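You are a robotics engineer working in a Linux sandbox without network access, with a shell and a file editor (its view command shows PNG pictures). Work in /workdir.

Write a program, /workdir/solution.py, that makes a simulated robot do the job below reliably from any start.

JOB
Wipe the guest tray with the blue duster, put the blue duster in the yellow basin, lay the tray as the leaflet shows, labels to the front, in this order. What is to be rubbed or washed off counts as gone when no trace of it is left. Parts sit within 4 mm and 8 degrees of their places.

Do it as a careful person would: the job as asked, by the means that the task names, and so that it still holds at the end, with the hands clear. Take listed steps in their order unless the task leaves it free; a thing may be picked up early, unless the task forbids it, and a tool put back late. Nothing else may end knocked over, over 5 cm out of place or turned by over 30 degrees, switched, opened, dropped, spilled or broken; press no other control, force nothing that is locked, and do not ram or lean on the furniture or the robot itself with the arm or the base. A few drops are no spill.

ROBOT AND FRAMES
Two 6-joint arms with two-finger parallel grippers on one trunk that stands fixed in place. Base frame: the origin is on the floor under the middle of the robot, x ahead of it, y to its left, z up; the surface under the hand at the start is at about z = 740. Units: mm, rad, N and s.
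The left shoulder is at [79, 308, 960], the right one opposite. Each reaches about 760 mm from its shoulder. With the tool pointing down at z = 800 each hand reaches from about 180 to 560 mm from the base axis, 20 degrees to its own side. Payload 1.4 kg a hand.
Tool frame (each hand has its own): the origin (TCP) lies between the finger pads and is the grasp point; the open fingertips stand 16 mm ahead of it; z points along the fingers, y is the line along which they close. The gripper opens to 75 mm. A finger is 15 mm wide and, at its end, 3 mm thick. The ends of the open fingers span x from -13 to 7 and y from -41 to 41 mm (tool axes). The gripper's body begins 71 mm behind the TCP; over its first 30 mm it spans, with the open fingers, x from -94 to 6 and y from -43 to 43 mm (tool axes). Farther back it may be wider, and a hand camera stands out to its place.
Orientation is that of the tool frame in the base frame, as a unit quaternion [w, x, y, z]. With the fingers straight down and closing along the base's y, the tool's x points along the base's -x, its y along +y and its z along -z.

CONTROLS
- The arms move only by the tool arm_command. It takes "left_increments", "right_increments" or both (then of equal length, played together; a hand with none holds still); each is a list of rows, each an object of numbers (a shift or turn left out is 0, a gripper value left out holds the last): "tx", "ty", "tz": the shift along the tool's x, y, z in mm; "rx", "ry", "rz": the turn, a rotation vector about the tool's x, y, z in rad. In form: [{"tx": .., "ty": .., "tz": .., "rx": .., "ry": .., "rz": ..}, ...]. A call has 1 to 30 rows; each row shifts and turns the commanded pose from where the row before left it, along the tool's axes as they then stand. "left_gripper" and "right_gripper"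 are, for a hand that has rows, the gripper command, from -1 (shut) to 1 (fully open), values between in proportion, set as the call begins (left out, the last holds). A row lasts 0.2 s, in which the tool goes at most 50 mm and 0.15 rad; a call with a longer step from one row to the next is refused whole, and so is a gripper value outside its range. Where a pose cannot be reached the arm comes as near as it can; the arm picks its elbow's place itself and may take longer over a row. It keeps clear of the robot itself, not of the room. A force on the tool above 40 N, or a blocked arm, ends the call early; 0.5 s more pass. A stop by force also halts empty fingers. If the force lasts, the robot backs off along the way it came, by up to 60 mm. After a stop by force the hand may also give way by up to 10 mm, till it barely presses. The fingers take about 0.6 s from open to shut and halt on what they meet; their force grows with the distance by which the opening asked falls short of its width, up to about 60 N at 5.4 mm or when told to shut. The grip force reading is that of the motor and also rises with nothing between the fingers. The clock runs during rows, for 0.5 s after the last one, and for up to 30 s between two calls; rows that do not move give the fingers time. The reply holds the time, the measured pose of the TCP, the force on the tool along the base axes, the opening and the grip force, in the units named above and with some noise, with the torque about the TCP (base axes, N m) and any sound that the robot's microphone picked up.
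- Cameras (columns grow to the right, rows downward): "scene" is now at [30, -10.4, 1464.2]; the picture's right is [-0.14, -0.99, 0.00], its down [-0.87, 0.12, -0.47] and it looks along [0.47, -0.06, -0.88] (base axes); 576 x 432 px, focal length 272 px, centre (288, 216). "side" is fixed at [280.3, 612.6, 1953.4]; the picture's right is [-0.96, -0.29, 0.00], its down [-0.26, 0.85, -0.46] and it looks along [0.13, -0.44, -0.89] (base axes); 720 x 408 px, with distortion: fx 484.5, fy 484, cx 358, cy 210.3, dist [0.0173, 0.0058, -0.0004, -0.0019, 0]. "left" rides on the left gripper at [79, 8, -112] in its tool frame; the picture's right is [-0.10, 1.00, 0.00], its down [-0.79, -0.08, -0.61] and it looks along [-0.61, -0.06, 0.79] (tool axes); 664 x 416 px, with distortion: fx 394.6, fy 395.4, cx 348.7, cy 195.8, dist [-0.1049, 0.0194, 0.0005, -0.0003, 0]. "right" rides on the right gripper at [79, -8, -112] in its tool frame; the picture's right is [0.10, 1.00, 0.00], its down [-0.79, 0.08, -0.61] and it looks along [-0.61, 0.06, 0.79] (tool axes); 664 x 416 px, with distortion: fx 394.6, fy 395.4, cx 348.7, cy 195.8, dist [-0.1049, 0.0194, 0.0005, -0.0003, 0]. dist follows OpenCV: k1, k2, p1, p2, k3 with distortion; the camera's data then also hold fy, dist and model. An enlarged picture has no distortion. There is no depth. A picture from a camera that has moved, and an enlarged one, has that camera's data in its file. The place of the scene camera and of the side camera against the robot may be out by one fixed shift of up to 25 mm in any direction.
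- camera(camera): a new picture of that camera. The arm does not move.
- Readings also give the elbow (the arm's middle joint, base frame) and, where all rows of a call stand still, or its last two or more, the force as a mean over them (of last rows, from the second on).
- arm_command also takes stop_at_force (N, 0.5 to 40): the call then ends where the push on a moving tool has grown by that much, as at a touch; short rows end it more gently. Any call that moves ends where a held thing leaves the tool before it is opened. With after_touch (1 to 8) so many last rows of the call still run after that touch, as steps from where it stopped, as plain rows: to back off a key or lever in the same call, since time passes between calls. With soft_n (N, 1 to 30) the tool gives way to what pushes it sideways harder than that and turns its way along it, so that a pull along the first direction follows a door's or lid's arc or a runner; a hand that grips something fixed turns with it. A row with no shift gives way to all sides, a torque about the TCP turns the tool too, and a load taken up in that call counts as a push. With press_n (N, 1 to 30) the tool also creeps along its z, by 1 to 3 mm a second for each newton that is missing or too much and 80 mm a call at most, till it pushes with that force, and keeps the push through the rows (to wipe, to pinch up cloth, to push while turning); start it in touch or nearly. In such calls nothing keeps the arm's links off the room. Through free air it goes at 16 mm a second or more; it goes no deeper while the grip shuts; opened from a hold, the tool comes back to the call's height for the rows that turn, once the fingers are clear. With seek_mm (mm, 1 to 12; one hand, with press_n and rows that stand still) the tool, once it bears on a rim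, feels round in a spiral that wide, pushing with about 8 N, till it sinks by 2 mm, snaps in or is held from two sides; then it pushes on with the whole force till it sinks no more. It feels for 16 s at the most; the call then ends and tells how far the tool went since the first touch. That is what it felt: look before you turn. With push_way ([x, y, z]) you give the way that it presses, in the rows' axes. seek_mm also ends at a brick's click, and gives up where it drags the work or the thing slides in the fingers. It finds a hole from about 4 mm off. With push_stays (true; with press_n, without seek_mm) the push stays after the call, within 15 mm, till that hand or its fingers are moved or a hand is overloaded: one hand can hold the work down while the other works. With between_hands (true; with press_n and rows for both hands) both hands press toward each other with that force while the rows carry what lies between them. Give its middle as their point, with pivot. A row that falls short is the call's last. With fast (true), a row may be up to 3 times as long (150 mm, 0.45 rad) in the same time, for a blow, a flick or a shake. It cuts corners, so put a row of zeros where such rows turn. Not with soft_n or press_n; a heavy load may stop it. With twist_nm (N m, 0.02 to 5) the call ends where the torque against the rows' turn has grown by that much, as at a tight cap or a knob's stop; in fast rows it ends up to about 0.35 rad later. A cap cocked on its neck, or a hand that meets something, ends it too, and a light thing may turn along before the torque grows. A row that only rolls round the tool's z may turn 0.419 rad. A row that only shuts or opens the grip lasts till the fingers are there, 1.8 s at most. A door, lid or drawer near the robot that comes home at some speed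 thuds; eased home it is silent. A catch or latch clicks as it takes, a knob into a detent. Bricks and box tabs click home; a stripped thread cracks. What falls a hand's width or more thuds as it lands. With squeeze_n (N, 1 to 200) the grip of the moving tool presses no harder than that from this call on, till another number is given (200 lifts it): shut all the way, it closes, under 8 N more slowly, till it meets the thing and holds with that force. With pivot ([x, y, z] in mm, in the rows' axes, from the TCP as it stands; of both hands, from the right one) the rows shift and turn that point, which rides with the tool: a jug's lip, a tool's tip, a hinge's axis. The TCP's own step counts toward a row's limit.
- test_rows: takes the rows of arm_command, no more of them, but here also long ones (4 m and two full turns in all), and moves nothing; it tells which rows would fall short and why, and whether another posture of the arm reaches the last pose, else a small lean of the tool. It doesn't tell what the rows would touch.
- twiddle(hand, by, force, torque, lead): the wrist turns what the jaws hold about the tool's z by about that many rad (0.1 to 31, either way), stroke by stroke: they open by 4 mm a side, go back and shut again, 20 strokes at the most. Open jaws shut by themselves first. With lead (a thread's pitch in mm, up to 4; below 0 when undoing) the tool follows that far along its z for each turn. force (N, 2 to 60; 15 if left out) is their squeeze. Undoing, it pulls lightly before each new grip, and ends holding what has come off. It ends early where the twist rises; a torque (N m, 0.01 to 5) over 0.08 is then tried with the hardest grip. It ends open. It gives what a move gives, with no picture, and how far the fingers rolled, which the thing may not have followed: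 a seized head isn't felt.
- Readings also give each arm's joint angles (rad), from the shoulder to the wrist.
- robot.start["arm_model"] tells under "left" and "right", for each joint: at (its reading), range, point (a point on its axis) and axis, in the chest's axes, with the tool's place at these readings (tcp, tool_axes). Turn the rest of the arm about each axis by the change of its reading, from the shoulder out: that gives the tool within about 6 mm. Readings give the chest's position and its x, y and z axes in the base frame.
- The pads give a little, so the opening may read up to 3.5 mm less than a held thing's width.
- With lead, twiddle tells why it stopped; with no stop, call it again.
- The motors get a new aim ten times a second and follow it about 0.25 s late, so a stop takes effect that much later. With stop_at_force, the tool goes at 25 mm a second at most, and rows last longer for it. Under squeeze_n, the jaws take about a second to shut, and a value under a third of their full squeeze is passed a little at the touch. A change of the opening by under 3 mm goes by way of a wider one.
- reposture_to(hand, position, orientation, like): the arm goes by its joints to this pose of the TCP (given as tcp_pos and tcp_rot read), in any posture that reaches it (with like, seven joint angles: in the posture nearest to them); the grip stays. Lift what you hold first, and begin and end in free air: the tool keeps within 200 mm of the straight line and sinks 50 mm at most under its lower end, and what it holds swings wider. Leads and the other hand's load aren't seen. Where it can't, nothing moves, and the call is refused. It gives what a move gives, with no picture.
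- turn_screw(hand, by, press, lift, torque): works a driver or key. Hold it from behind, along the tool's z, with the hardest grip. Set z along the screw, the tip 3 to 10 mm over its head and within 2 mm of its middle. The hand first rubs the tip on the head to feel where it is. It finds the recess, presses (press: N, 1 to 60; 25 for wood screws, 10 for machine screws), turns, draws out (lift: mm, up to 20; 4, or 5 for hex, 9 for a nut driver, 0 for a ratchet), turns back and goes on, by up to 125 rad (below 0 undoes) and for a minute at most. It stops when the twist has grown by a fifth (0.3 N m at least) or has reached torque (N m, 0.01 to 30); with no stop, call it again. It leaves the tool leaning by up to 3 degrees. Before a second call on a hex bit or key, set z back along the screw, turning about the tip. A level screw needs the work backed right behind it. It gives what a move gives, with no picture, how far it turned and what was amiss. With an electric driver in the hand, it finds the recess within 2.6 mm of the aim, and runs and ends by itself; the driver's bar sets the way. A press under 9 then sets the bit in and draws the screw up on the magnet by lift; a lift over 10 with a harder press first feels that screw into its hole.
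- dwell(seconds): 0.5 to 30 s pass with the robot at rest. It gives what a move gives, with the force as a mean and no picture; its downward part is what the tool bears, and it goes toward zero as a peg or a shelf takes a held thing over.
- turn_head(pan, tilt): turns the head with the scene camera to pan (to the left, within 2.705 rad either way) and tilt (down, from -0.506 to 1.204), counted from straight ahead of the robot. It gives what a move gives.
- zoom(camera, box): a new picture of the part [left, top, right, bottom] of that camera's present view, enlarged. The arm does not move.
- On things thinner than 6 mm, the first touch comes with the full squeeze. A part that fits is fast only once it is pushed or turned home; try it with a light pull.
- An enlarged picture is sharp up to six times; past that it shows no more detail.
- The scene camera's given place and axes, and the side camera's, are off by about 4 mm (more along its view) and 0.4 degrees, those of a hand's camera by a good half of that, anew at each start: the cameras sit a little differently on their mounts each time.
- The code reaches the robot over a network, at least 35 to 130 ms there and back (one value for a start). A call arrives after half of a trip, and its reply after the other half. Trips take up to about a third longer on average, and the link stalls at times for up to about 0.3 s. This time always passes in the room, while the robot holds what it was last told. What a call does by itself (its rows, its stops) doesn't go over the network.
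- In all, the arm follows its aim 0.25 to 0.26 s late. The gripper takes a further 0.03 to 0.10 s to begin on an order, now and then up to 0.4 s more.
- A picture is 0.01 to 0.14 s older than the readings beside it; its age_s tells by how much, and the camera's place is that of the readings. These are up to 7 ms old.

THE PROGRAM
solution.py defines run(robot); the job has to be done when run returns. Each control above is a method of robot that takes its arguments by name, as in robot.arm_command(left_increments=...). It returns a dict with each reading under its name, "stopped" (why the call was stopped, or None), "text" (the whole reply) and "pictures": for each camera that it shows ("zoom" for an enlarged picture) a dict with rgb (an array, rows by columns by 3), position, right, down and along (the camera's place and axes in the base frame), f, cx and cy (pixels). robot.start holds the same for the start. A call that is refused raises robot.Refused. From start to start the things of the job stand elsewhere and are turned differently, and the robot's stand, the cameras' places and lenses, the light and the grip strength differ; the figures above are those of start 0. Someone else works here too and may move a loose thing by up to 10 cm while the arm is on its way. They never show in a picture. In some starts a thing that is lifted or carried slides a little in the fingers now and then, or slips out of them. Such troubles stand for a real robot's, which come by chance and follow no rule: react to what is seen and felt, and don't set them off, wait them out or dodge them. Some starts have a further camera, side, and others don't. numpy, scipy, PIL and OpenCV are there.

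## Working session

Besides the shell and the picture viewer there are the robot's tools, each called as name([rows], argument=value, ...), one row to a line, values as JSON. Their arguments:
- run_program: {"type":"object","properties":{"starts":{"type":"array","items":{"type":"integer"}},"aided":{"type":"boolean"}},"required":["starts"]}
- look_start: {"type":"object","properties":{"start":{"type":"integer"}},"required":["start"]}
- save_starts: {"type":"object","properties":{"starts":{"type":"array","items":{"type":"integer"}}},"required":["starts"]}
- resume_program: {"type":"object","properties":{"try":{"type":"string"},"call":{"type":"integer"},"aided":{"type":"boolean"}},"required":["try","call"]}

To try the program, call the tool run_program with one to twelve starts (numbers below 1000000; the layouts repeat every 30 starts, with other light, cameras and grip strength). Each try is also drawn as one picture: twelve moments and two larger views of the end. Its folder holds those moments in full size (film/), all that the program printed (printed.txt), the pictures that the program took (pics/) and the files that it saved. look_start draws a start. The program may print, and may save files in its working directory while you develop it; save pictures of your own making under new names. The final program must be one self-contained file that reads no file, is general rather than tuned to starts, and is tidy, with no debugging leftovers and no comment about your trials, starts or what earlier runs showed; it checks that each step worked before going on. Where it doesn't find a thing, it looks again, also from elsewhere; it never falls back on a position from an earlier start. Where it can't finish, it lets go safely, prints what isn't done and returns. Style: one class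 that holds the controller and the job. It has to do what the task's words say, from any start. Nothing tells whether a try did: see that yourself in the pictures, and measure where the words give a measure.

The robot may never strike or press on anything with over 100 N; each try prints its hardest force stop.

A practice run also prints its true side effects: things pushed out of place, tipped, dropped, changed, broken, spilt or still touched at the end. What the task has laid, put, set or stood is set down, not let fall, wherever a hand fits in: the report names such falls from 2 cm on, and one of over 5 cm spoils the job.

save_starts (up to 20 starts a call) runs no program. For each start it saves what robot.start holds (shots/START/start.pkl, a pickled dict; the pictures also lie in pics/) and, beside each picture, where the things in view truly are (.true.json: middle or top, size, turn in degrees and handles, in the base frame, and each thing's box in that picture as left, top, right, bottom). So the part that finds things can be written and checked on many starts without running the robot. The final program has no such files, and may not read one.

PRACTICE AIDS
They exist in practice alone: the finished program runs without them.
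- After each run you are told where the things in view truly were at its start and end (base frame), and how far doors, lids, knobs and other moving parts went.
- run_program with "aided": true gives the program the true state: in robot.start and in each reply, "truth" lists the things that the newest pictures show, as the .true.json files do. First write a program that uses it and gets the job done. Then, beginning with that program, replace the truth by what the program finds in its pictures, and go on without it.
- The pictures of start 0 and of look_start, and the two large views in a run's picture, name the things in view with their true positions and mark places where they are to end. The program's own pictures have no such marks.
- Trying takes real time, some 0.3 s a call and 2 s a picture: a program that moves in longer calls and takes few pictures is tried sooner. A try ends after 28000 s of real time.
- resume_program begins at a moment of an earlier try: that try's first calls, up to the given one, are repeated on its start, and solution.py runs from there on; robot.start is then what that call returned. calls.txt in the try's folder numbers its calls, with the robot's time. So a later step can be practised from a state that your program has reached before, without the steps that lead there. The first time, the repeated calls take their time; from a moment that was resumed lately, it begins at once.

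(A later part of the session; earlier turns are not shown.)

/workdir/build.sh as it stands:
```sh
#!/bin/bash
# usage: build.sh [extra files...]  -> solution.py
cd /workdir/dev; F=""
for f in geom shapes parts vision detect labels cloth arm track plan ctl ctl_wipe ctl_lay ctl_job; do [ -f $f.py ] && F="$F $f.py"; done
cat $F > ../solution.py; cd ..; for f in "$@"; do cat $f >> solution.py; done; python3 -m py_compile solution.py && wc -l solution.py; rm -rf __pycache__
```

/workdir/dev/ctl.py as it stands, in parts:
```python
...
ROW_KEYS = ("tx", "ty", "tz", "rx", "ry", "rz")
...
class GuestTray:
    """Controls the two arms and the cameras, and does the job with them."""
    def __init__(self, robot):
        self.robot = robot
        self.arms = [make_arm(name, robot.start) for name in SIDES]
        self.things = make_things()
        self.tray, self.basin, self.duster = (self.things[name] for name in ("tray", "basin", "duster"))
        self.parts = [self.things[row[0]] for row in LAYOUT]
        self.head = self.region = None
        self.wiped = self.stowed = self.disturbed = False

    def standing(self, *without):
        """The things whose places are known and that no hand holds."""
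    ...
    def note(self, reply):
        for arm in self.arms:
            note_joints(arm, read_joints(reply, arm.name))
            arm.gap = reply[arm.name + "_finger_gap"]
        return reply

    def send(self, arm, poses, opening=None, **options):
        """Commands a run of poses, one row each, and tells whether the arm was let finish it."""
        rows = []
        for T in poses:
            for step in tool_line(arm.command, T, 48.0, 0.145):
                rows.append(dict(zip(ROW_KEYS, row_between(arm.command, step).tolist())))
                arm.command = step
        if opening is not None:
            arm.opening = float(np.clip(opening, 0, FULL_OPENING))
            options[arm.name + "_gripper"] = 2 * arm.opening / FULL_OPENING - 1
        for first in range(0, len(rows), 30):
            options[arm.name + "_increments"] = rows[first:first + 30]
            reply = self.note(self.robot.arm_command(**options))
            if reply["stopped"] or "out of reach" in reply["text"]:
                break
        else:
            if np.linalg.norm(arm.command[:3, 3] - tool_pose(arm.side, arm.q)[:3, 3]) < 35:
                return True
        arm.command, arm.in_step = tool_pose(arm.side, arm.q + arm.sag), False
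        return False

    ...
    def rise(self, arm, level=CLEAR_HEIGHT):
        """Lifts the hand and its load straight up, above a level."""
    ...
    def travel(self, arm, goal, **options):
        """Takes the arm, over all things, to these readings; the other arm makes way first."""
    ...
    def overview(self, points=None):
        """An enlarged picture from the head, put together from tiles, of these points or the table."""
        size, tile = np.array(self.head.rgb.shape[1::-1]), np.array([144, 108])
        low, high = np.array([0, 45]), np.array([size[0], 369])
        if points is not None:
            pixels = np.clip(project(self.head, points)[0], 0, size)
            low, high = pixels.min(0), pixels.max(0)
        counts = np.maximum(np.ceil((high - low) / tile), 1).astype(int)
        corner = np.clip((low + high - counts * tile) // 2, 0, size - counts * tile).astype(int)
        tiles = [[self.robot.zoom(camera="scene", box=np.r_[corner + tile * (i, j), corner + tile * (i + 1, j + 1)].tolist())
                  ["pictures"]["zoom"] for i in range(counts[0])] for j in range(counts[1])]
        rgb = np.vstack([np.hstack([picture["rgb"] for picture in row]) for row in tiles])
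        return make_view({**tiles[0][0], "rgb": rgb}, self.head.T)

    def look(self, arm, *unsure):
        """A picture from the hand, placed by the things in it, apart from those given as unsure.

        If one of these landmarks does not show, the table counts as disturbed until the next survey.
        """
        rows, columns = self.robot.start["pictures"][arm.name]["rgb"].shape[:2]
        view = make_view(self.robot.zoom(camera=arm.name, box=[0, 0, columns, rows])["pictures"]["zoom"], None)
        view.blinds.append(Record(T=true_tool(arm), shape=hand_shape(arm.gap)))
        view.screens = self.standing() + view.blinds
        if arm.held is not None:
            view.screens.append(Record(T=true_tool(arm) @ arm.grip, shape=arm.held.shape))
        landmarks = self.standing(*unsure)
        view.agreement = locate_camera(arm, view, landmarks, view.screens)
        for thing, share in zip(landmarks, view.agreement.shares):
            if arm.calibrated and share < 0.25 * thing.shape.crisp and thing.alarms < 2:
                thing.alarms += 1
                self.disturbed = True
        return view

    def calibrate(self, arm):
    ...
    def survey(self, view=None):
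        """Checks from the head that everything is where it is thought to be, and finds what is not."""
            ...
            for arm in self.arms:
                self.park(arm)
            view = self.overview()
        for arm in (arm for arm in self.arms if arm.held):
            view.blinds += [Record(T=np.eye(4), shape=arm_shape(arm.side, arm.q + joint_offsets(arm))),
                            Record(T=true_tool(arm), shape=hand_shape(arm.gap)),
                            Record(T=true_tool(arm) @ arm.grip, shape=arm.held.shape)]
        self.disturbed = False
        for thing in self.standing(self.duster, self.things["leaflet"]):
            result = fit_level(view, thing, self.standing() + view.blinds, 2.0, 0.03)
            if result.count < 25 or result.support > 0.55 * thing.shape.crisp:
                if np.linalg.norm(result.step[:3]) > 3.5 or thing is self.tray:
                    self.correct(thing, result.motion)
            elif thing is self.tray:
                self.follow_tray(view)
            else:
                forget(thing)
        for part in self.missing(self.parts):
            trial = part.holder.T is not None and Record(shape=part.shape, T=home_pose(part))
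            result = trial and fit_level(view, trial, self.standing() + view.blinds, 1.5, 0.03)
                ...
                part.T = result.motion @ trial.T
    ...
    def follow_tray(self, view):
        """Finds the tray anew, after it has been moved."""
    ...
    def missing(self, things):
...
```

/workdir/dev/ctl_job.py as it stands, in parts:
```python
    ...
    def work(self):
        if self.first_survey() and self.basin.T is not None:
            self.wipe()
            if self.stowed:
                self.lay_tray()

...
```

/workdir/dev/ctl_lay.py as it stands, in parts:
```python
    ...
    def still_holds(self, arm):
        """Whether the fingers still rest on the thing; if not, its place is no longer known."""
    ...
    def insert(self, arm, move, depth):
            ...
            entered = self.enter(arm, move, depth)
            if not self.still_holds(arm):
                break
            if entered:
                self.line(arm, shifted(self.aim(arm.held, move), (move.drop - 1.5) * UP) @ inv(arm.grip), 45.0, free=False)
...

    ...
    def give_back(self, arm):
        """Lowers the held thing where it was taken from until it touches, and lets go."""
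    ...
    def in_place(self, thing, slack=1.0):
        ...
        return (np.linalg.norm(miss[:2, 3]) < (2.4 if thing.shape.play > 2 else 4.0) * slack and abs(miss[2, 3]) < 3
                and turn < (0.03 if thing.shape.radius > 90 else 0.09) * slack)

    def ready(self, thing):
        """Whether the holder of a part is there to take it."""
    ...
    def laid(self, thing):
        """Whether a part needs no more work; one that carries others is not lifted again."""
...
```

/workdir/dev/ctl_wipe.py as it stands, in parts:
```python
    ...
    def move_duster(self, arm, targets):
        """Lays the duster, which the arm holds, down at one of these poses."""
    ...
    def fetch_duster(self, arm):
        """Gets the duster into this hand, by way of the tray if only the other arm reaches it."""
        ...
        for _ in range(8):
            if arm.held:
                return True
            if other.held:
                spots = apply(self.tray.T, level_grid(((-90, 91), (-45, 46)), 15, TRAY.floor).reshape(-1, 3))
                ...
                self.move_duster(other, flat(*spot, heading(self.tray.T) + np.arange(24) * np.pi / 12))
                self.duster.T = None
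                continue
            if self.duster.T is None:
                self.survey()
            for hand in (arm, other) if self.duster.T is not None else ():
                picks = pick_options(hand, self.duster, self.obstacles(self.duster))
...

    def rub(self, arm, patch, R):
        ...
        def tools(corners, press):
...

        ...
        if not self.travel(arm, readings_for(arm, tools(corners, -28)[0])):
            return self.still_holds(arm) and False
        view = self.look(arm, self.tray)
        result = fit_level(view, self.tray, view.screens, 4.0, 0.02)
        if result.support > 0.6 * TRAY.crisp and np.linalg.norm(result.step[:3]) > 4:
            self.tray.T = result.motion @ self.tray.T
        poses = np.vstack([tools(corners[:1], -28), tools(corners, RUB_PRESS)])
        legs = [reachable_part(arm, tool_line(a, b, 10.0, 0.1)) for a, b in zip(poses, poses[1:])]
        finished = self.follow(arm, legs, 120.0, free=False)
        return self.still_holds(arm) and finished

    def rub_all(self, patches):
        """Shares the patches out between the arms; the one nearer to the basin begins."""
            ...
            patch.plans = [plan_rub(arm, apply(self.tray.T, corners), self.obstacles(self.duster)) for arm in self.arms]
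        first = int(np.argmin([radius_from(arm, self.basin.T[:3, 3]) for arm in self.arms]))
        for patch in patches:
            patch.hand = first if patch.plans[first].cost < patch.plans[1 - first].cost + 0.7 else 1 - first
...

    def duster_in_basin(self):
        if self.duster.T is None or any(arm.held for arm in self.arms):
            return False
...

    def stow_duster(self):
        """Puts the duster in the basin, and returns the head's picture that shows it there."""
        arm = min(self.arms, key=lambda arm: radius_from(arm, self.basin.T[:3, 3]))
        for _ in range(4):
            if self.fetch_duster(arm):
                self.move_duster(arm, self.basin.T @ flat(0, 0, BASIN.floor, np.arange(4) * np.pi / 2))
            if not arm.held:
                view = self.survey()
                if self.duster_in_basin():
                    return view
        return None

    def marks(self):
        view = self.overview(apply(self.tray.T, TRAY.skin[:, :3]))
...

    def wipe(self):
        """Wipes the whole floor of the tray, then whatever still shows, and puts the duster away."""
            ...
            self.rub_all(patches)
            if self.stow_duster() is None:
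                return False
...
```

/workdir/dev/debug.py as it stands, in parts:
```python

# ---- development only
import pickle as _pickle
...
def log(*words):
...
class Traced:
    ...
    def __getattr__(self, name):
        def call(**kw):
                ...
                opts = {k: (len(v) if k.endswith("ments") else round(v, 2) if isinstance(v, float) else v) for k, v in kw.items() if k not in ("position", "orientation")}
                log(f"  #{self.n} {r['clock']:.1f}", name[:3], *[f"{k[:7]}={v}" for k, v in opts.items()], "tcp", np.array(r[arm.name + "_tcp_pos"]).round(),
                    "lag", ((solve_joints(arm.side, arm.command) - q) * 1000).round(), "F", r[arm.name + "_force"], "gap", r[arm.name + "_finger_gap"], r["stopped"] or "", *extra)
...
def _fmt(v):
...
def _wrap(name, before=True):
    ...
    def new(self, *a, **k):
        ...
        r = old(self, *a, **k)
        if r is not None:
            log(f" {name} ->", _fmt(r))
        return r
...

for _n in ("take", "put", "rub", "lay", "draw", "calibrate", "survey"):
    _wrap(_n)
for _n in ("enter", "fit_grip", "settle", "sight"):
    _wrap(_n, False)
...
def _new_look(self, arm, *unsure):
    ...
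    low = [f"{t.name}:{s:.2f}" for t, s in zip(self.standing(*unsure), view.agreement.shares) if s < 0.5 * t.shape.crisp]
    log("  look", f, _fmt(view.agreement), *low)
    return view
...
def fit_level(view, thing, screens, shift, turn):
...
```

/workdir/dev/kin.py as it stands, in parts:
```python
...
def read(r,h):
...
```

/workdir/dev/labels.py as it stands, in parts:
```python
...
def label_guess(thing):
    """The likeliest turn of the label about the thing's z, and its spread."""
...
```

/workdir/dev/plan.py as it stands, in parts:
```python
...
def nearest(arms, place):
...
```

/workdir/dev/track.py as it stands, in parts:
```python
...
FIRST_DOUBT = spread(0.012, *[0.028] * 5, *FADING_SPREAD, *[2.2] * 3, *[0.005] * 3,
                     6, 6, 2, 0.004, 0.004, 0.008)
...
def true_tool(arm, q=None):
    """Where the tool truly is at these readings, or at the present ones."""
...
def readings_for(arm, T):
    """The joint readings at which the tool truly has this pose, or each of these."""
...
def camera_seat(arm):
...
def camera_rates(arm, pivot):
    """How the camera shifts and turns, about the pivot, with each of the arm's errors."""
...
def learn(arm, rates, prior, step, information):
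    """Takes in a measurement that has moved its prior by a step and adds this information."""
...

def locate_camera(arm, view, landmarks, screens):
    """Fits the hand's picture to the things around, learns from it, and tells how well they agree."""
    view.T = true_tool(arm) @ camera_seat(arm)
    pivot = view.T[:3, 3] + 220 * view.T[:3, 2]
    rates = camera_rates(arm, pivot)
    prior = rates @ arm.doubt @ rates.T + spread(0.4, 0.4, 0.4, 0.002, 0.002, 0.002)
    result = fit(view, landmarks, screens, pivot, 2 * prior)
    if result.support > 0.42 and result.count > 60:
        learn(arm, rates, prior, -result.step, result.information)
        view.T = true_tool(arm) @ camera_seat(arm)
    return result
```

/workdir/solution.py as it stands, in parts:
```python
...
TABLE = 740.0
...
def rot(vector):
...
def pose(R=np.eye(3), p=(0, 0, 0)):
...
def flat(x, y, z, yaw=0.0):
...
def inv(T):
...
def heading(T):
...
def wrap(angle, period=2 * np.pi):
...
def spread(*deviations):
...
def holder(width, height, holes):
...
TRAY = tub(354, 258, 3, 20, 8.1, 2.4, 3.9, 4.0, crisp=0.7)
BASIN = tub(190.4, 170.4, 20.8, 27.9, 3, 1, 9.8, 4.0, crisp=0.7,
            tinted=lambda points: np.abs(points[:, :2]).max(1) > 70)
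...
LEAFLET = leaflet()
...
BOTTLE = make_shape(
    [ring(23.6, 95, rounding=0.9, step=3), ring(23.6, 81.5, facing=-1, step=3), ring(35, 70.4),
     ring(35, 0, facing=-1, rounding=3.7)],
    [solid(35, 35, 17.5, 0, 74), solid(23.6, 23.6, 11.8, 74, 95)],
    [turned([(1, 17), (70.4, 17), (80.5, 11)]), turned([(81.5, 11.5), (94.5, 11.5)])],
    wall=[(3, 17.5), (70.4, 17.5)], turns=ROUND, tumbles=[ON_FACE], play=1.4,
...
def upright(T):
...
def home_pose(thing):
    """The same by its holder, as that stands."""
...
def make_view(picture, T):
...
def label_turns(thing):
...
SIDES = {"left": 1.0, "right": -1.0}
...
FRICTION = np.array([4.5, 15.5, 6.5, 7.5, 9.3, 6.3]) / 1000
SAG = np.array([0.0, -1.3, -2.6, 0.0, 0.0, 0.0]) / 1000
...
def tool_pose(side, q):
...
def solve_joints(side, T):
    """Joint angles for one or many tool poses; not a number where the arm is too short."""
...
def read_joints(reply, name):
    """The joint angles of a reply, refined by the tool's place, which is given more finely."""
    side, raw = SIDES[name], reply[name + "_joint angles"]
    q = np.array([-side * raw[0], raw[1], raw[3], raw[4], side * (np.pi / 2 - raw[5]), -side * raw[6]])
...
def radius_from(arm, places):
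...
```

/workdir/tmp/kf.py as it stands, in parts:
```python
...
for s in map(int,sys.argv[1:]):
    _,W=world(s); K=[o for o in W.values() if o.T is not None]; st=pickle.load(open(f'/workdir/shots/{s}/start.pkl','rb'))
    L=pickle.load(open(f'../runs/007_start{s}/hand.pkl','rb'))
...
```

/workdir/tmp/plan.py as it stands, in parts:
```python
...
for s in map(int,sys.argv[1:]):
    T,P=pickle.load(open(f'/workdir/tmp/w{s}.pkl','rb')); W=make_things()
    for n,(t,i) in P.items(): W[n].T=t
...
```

```bash
cd /workdir && python3 - <<'E'
def sub(p,a,b):
    s=open(p).read(); assert a in s,(p,a); open(p,'w').write(s.replace(a,b,1))
def between(p,a,b,new):
    s=open(p).read(); i=s.index(a); j=s.index(b,i) if b else len(s); open(p,'w').write(s[:i]+new+s[j:])
W='dev/ctl_wipe.py'
sub(W,'''            if arm.held:
                return True
            if other.held:''','''            if self.disturbed or self.missing([self.duster]):
                self.survey()
            if arm.held:
                return True
            if other.held:''')
sub(W,'''                self.duster.T = None
                continue
            if self.duster.T is None:
                self.survey()
''','''                self.disturbed = True
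                continue
''')
between(W,'        view = self.look(arm, self.tray)','        poses = np.vstack','''        view = self.look(arm, self.tray)
        result = fit_level(view, self.tray, view.screens, 4.0, 0.02)
        if result.count > 30 and (result.support < 0.6 * TRAY.crisp or np.linalg.norm(result.step[:3]) > 6):
            self.rise(arm)
            before = self.tray.T
            self.survey()
            if np.linalg.norm(between(before, self.tray.T)[:3]) > 3:
                return False
            self.travel(arm, readings_for(arm, tools(corners, -28)[0]))
''')
sub(W,"            return self.still_holds(arm) and False\n","            self.still_holds(arm)\n            return False\n")
sub(W,"        if self.duster.T is None or any(arm.held for arm in self.arms):","        if self.duster.T is None or self.basin.T is None or any(arm.held is self.duster for arm in self.arms):")
between(W,'    def stow_duster','    def marks','''    def stow_duster(self):
        """Puts the duster in the basin, and tells whether the head sees it there."""
        for _ in range(5):
            arm = self.basin.T is not None and nearest(self.arms, self.basin.T[:3, 3])
            if arm and self.fetch_duster(arm) and self.basin.T is not None:
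                self.move_duster(arm, self.basin.T @ flat(0, 0, BASIN.floor, np.arange(4) * np.pi / 2))
            self.survey()
            if self.duster_in_basin():
                return True
        return False

''')
sub(W,"            if self.stow_duster() is None:","            if not self.stow_duster():")
sub(W,'''        first = int(np.argmin([radius_from(arm, self.basin.T[:3, 3]) for arm in self.arms]))
''','''        first = int(nearest(self.arms, self.basin.T[:3, 3]) is self.arms[1])
''')
J='dev/ctl_job.py'
sub(J,'''            self.wipe()
            if self.stowed:
''','''            self.wiped = self.wipe()
            if self.duster_in_basin():
''')
C='dev/ctl.py'
sub(C,"self.wiped = self.stowed = self.disturbed","self.wiped = self.disturbed")
sub(C,'''        for thing in self.standing(self.duster, self.things["leaflet"]):
            result = fit_level(view, thing, self.standing() + view.blinds, 2.0, 0.03)''','''        for thing in self.standing(self.duster):
            result = fit_level(view, thing, self.standing() + view.blinds, 2.0, 0.03)''')
sub(C,'''                self.follow_tray(view)
            else:''','''                self.follow_tray(view)
            elif thing.shape is LEAFLET:
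                find_leaflet(view, thing)
            else:''')
sub(C,"trial = part.holder.T is not None and Record(","trial = part.tries and part.holder.T is not None and Record(")
sub('dev/ctl_lay.py',"(0.03 if thing.shape.radius > 90","(0.022 if thing.shape.radius > 90")
T='dev/track.py'
between(T,'def locate_camera',None,'''def locate_camera(arm, view, landmarks, screens):
    """Fits the hand's picture to the things around, learns from it, and tells how well they agree.

    Where they do not, the fit is tried again with more doubt about what has been learnt.
    """
    view.T = true_tool(arm) @ camera_seat(arm)
    pivot = view.T[:3, 3] + 220 * view.T[:3, 2]
    rates, least = camera_rates(arm, pivot), 0.42
    for doubt in (arm.doubt, arm.doubt + 0.25 * FIRST_DOUBT):
        prior = rates @ doubt @ rates.T + spread(0.4, 0.4, 0.4, 0.002, 0.002, 0.002)
        result = fit(view, landmarks, screens, pivot, 2 * prior)
        if result.support > least and result.count > 60:
            arm.doubt = doubt
            learn(arm, rates, prior, -result.step, result.information)
            view.T = true_tool(arm) @ camera_seat(arm)
            break
        if doubt is not arm.doubt or result.count < 250:
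            break
        least = max(result.support + 0.2, 0.55)
    return result
''')
G='dev/debug.py'
sub(G,'''for _n in ("take", "put", "rub", "lay", "draw", "calibrate", "survey"):''','''for _n in ("take", "put", "rub", "lay", "draw", "visit", "survey", "give_back", "follow_tray"):''')
sub(G,'''for _n in ("enter", "fit_grip", "settle", "sight"):''','''for _n in ("enter", "fit_grip", "settle", "sight", "inspect"):''')
sub(G,'''        if r is not None:
            log(f" {name} ->", _fmt(r))''','''        if r is not None and name != "survey" and not (name in ("sight", "inspect") and r):
            log(f" {name} ->", _fmt(r))''')
sub(G,'''    log("  look", f, _fmt(view.agreement), *low)''','''    log("  look", f, _fmt(view.agreement), *low, "DISTURBED" * self.disturbed)''')
s=open(G).read()
s+='''


_forget, _read_label, _find, _lay = forget, read_label, find, GuestTray.lay


def forget(thing):
    if thing.T is not None:
        log("   FORGET", thing.name, thing.T[:3, 3].round())
    _forget(thing)


def read_label(view, thing, screens):
    _read_label(view, thing, screens)
    if thing.label is not None and view.f < 600:
        log("   label", thing.name, np.degrees(label_guess(thing)).round())


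def find(view, maps, missing, known, *a):
    _find(view, maps, missing, known, *a)
    log("   find", *[f"{t.name}:" + ("-" if t.T is None else f"{t.T[:3, 3].round()}{'' if upright(t.T) else 'LYING'}") for t in missing])


def _new_lay(self, thing):
    try:
        _lay(self, thing)
    except Exception:
        import traceback
        print(traceback.format_exc()[-700:])
        log(traceback.format_exc())
        for arm in self.arms:
            if arm.held:
                self.give_back(arm)
    if thing.T is not None and self.ready(thing):
        m = inv(home_pose(thing)) @ thing.T
        log(" LAID" if self.laid(thing) else " NOT LAID", thing.name, m[:3, 3], round(np.degrees(np.abs(wrap(label_turns(thing) - heading(m))).min()), 1))


GuestTray.lay = _new_lay
_finish = GuestTray.finish


def _new_finish(self):
    _finish(self)
    print(round(self.robot.clock), "s; tries", "".join(str(p.tries) for p in self.parts))
    _pickle.dump({n: (t.T, t.label) for n, t in self.things.items()}, open("end.pkl", "wb"))


GuestTray.finish = _new_finish
'''
open(G,'w').write(s)
E
cat > tmp/nowipe.py <<'E'


GuestTray.wipe = lambda self: True
E
cat > tmp/mock.py <<'E'
# control-flow fuzz: perfect kinematics, faked vision with random failures
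import sys,os,pickle,random,traceback,time
os.makedirs('/tmp/mock',exist_ok=True); os.chdir('/tmp/mock')
src=open('/workdir/solution.py').read()
src=src[:src.index('# ---- development only')]
s=int(sys.argv[1]); P=float(sys.argv[2]); random.seed(s)
G={}; exec(compile(src,'solution.py','exec'),G); globals().update({k:v for k,v in G.items() if not k.startswith('__')})
start=pickle.load(open(f'/workdir/shots/{s}/start.pkl','rb'))
Tc,TR=pickle.load(open(f'/workdir/tmp/w{s}.pkl','rb')); TR={n:t for n,(t,i) in TR.items()}
class Robot:
    class Refused(Exception): pass
    def __init__(s): s.start=start; s.q={n:read_joints(start,n) for n in SIDES}; s.cmd={n:tool_pose(SIDES[n],s.q[n]) for n in SIDES}; s.gap={n:75. for n in SIDES}; s.t=0
    def reply(s,stopped=None):
        r=dict(stopped=stopped,text='',clock=s.t)
        for n,k in SIDES.items():
            q=s.q[n]; r[n+'_joint angles']=[-k*q[0],q[1],0,q[2],q[3],np.pi/2-k*q[4],-k*q[5]]; r[n+'_tcp_pos']=tool_pose(k,q)[:3,3]; r[n+'_finger_gap']=s.gap[n]
        return r
    def go(s,n):
        q=solve_joints(SIDES[n],s.cmd[n])
        if np.isfinite(q).all(): s.q[n]=np.clip(s.q[n],q-FRICTION-SAG,q+FRICTION-SAG)
    def arm_command(s,**k):
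        for n in SIDES:
            if n+'_gripper' in k:
                s.gap[n]=(k[n+'_gripper']+1)*37.5
                if s.gap[n]==0 and random.random()>P: s.gap[n]=cur[0]
            assert len(k.get(n+'_increments',[]))<=30
            for r in k.get(n+'_increments',[]):
                v=np.array([r[x] for x in ROW_KEYS]); assert np.isfinite(v).all() and np.linalg.norm(v[:3])<=50 and np.linalg.norm(v[3:])<=0.15
                s.cmd[n]=s.cmd[n]@pose(rot(v[3:]),v[:3]); s.go(n); s.t+=0.2
                if random.random()<P/150:
                    if random.random()<0.5: s.gap[n]=0.
                    return s.reply('stop')
        s.t+=0.7; return s.reply()
    def reposture_to(s,hand,position,orientation):
        if random.random()<P: raise s.Refused('no')
        w,x,y,z=orientation; s.cmd[hand]=pose(Rotation.from_quat([x,y,z,w]).as_matrix(),position); s.go(hand); return s.reply()
    def turn_head(s,**k): pass
    def camera(s,camera): return dict(pictures={camera:start['pictures'][camera]})
    def zoom(s,camera,box): return dict(pictures=dict(zoom={**start['pictures'][camera]}))
cur=[0]
_take=GuestTray.take
def take(self,t,m): cur[0]=10. if t is self.duster else m.width; return _take(self,t,m)
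GuestTray.take=take
_lg=GuestTray.let_go
def let_go(self,arm,T,o): TR[arm.held.name]=T; _lg(self,arm,T,o)
GuestTray.let_go=let_go
def fit(view,things,*a):
    bad=random.random()<P/3
    return Record(step=np.zeros(6),information=np.zeros((6,6)),support=0.1 if bad else 0.9,count=300,shares=[0.05 if random.random()<P/40 else 0.9 for t in things],motion=np.eye(4))
def find(view,maps,missing,known,*a):
    for t in missing:
        if random.random()>P and TR.get(t.name) is not None:
            t.T=TR[t.name]
            if t.tries and random.random()<P*2 and t.T[2,3]<741: t.T=flat(*t.T[:2,3],TABLE,random.random()*6)@random.choice(t.shape.rests)
def find_tray(v,m,t): t.T=TR['tray']; v.T=Tc
def find_leaflet(v,t): t.T=TR['leaflet']
TR['duster']=TR['basin']@flat(0,0,4)
def read_label(v,t,s):
    if t.label is not None and random.random()<0.6: t.label=t.label*0; t.label[0,len(t.name)%2 if t.shape is not BOTTLE else 17*len(t.name)%180]=20
G.update(fit=fit,find=find,find_tray=find_tray,find_leaflet=find_leaflet,read_label=read_label,find_duster=lambda v,k:None if random.random()<P else TR['duster'],
  duster_share=lambda *a:random.random()>P,find_marks=lambda *a:np.zeros((0,3)),colour_maps=lambda *a:1)
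GuestTray.overview=lambda self,p=None: make_view(start['pictures']['scene'],self.head.T)
_f=GuestTray.finish
def fin(self): _f(self); print(s,'t',round(self.robot.t),'cpu',round(time.process_time()),''.join(str(p.tries) for p in self.parts),end=' ')
GuestTray.finish=fin
try: G['run'](Robot())
except Exception: print(s,traceback.format_exc()[-900:])
E
./build.sh dev/debug.py && (timeout 550 ./py ../tmp/mock.py 1 0 & timeout 550 ./py ../tmp/mock.py 9 0.1; wait)
```

```text
2564 solution.py
1 t 785 cpu 11 11111111111121111 Done: tray wiped, duster in the basin, tray laid.
9 t 807 cpu 16 11211123121121212 Done: tray wiped, duster in the basin, tray laid.
```

```bash
cd /workdir && (for s in 0 2 4 6 8 10 12 14; do timeout 200 ./py ../tmp/mock.py $s 0.2; done > /tmp/m0.txt 2>&1 & for s in 3 5 7 11 13 15 17 21; do timeout 200 ./py ../tmp/mock.py $s 0.1; done > /tmp/m1.txt 2>&1; wait); cut -c1-250 /tmp/m0.txt /tmp/m1.txt
```

```text
0 t 1502 cpu 25 21511935721231212 Not done: laying the vanity kit
2 t 1234 cpu 29 53142124137331112 Not done: putting the duster in the basin
4 t 1725 cpu 24 32211323736634121 Done: tray wiped, duster in the basin, tray laid.
6 t 1088 cpu 29 12214311131241332 Done: tray wiped, duster in the basin, tray laid.
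8 t 1204 cpu 15 53211151521111111 Done: tray wiped, duster in the basin, tray laid.
10 t 1410 cpu 18 11131422245611143 Done: tray wiped, duster in the basin, tray laid.
12 t 1760 cpu 25 22231111943611113 Not done: laying the conditioner
14 t 986 cpu 22 11111211123233121 Done: tray wiped, duster in the basin, tray laid.
3 t 930 cpu 19 41412311114122111 Done: tray wiped, duster in the basin, tray laid.
5 t 971 cpu 12 21111222121132211 Done: tray wiped, duster in the basin, tray laid.
7 t 951 cpu 13 21111221231222111 Done: tray wiped, duster in the basin, tray laid.
11 t 879 cpu 14 13211111221111121 Done: tray wiped, duster in the basin, tray laid.
13 t 911 cpu 14 21221113111121121 Done: tray wiped, duster in the basin, tray laid.
15 t 823 cpu 12 11111113311111141 Done: tray wiped, duster in the basin, tray laid.
17 t 1069 cpu 21 22112231111221113 Done: tray wiped, duster in the basin, tray laid.
21 t 1042 cpu 15 11111111112423111 Done: tray wiped, duster in the basin, tray laid.
```

```bash
cd /workdir
./build.sh dev/debug.py tmp/nowipe.py
```

```text
2567 solution.py
```

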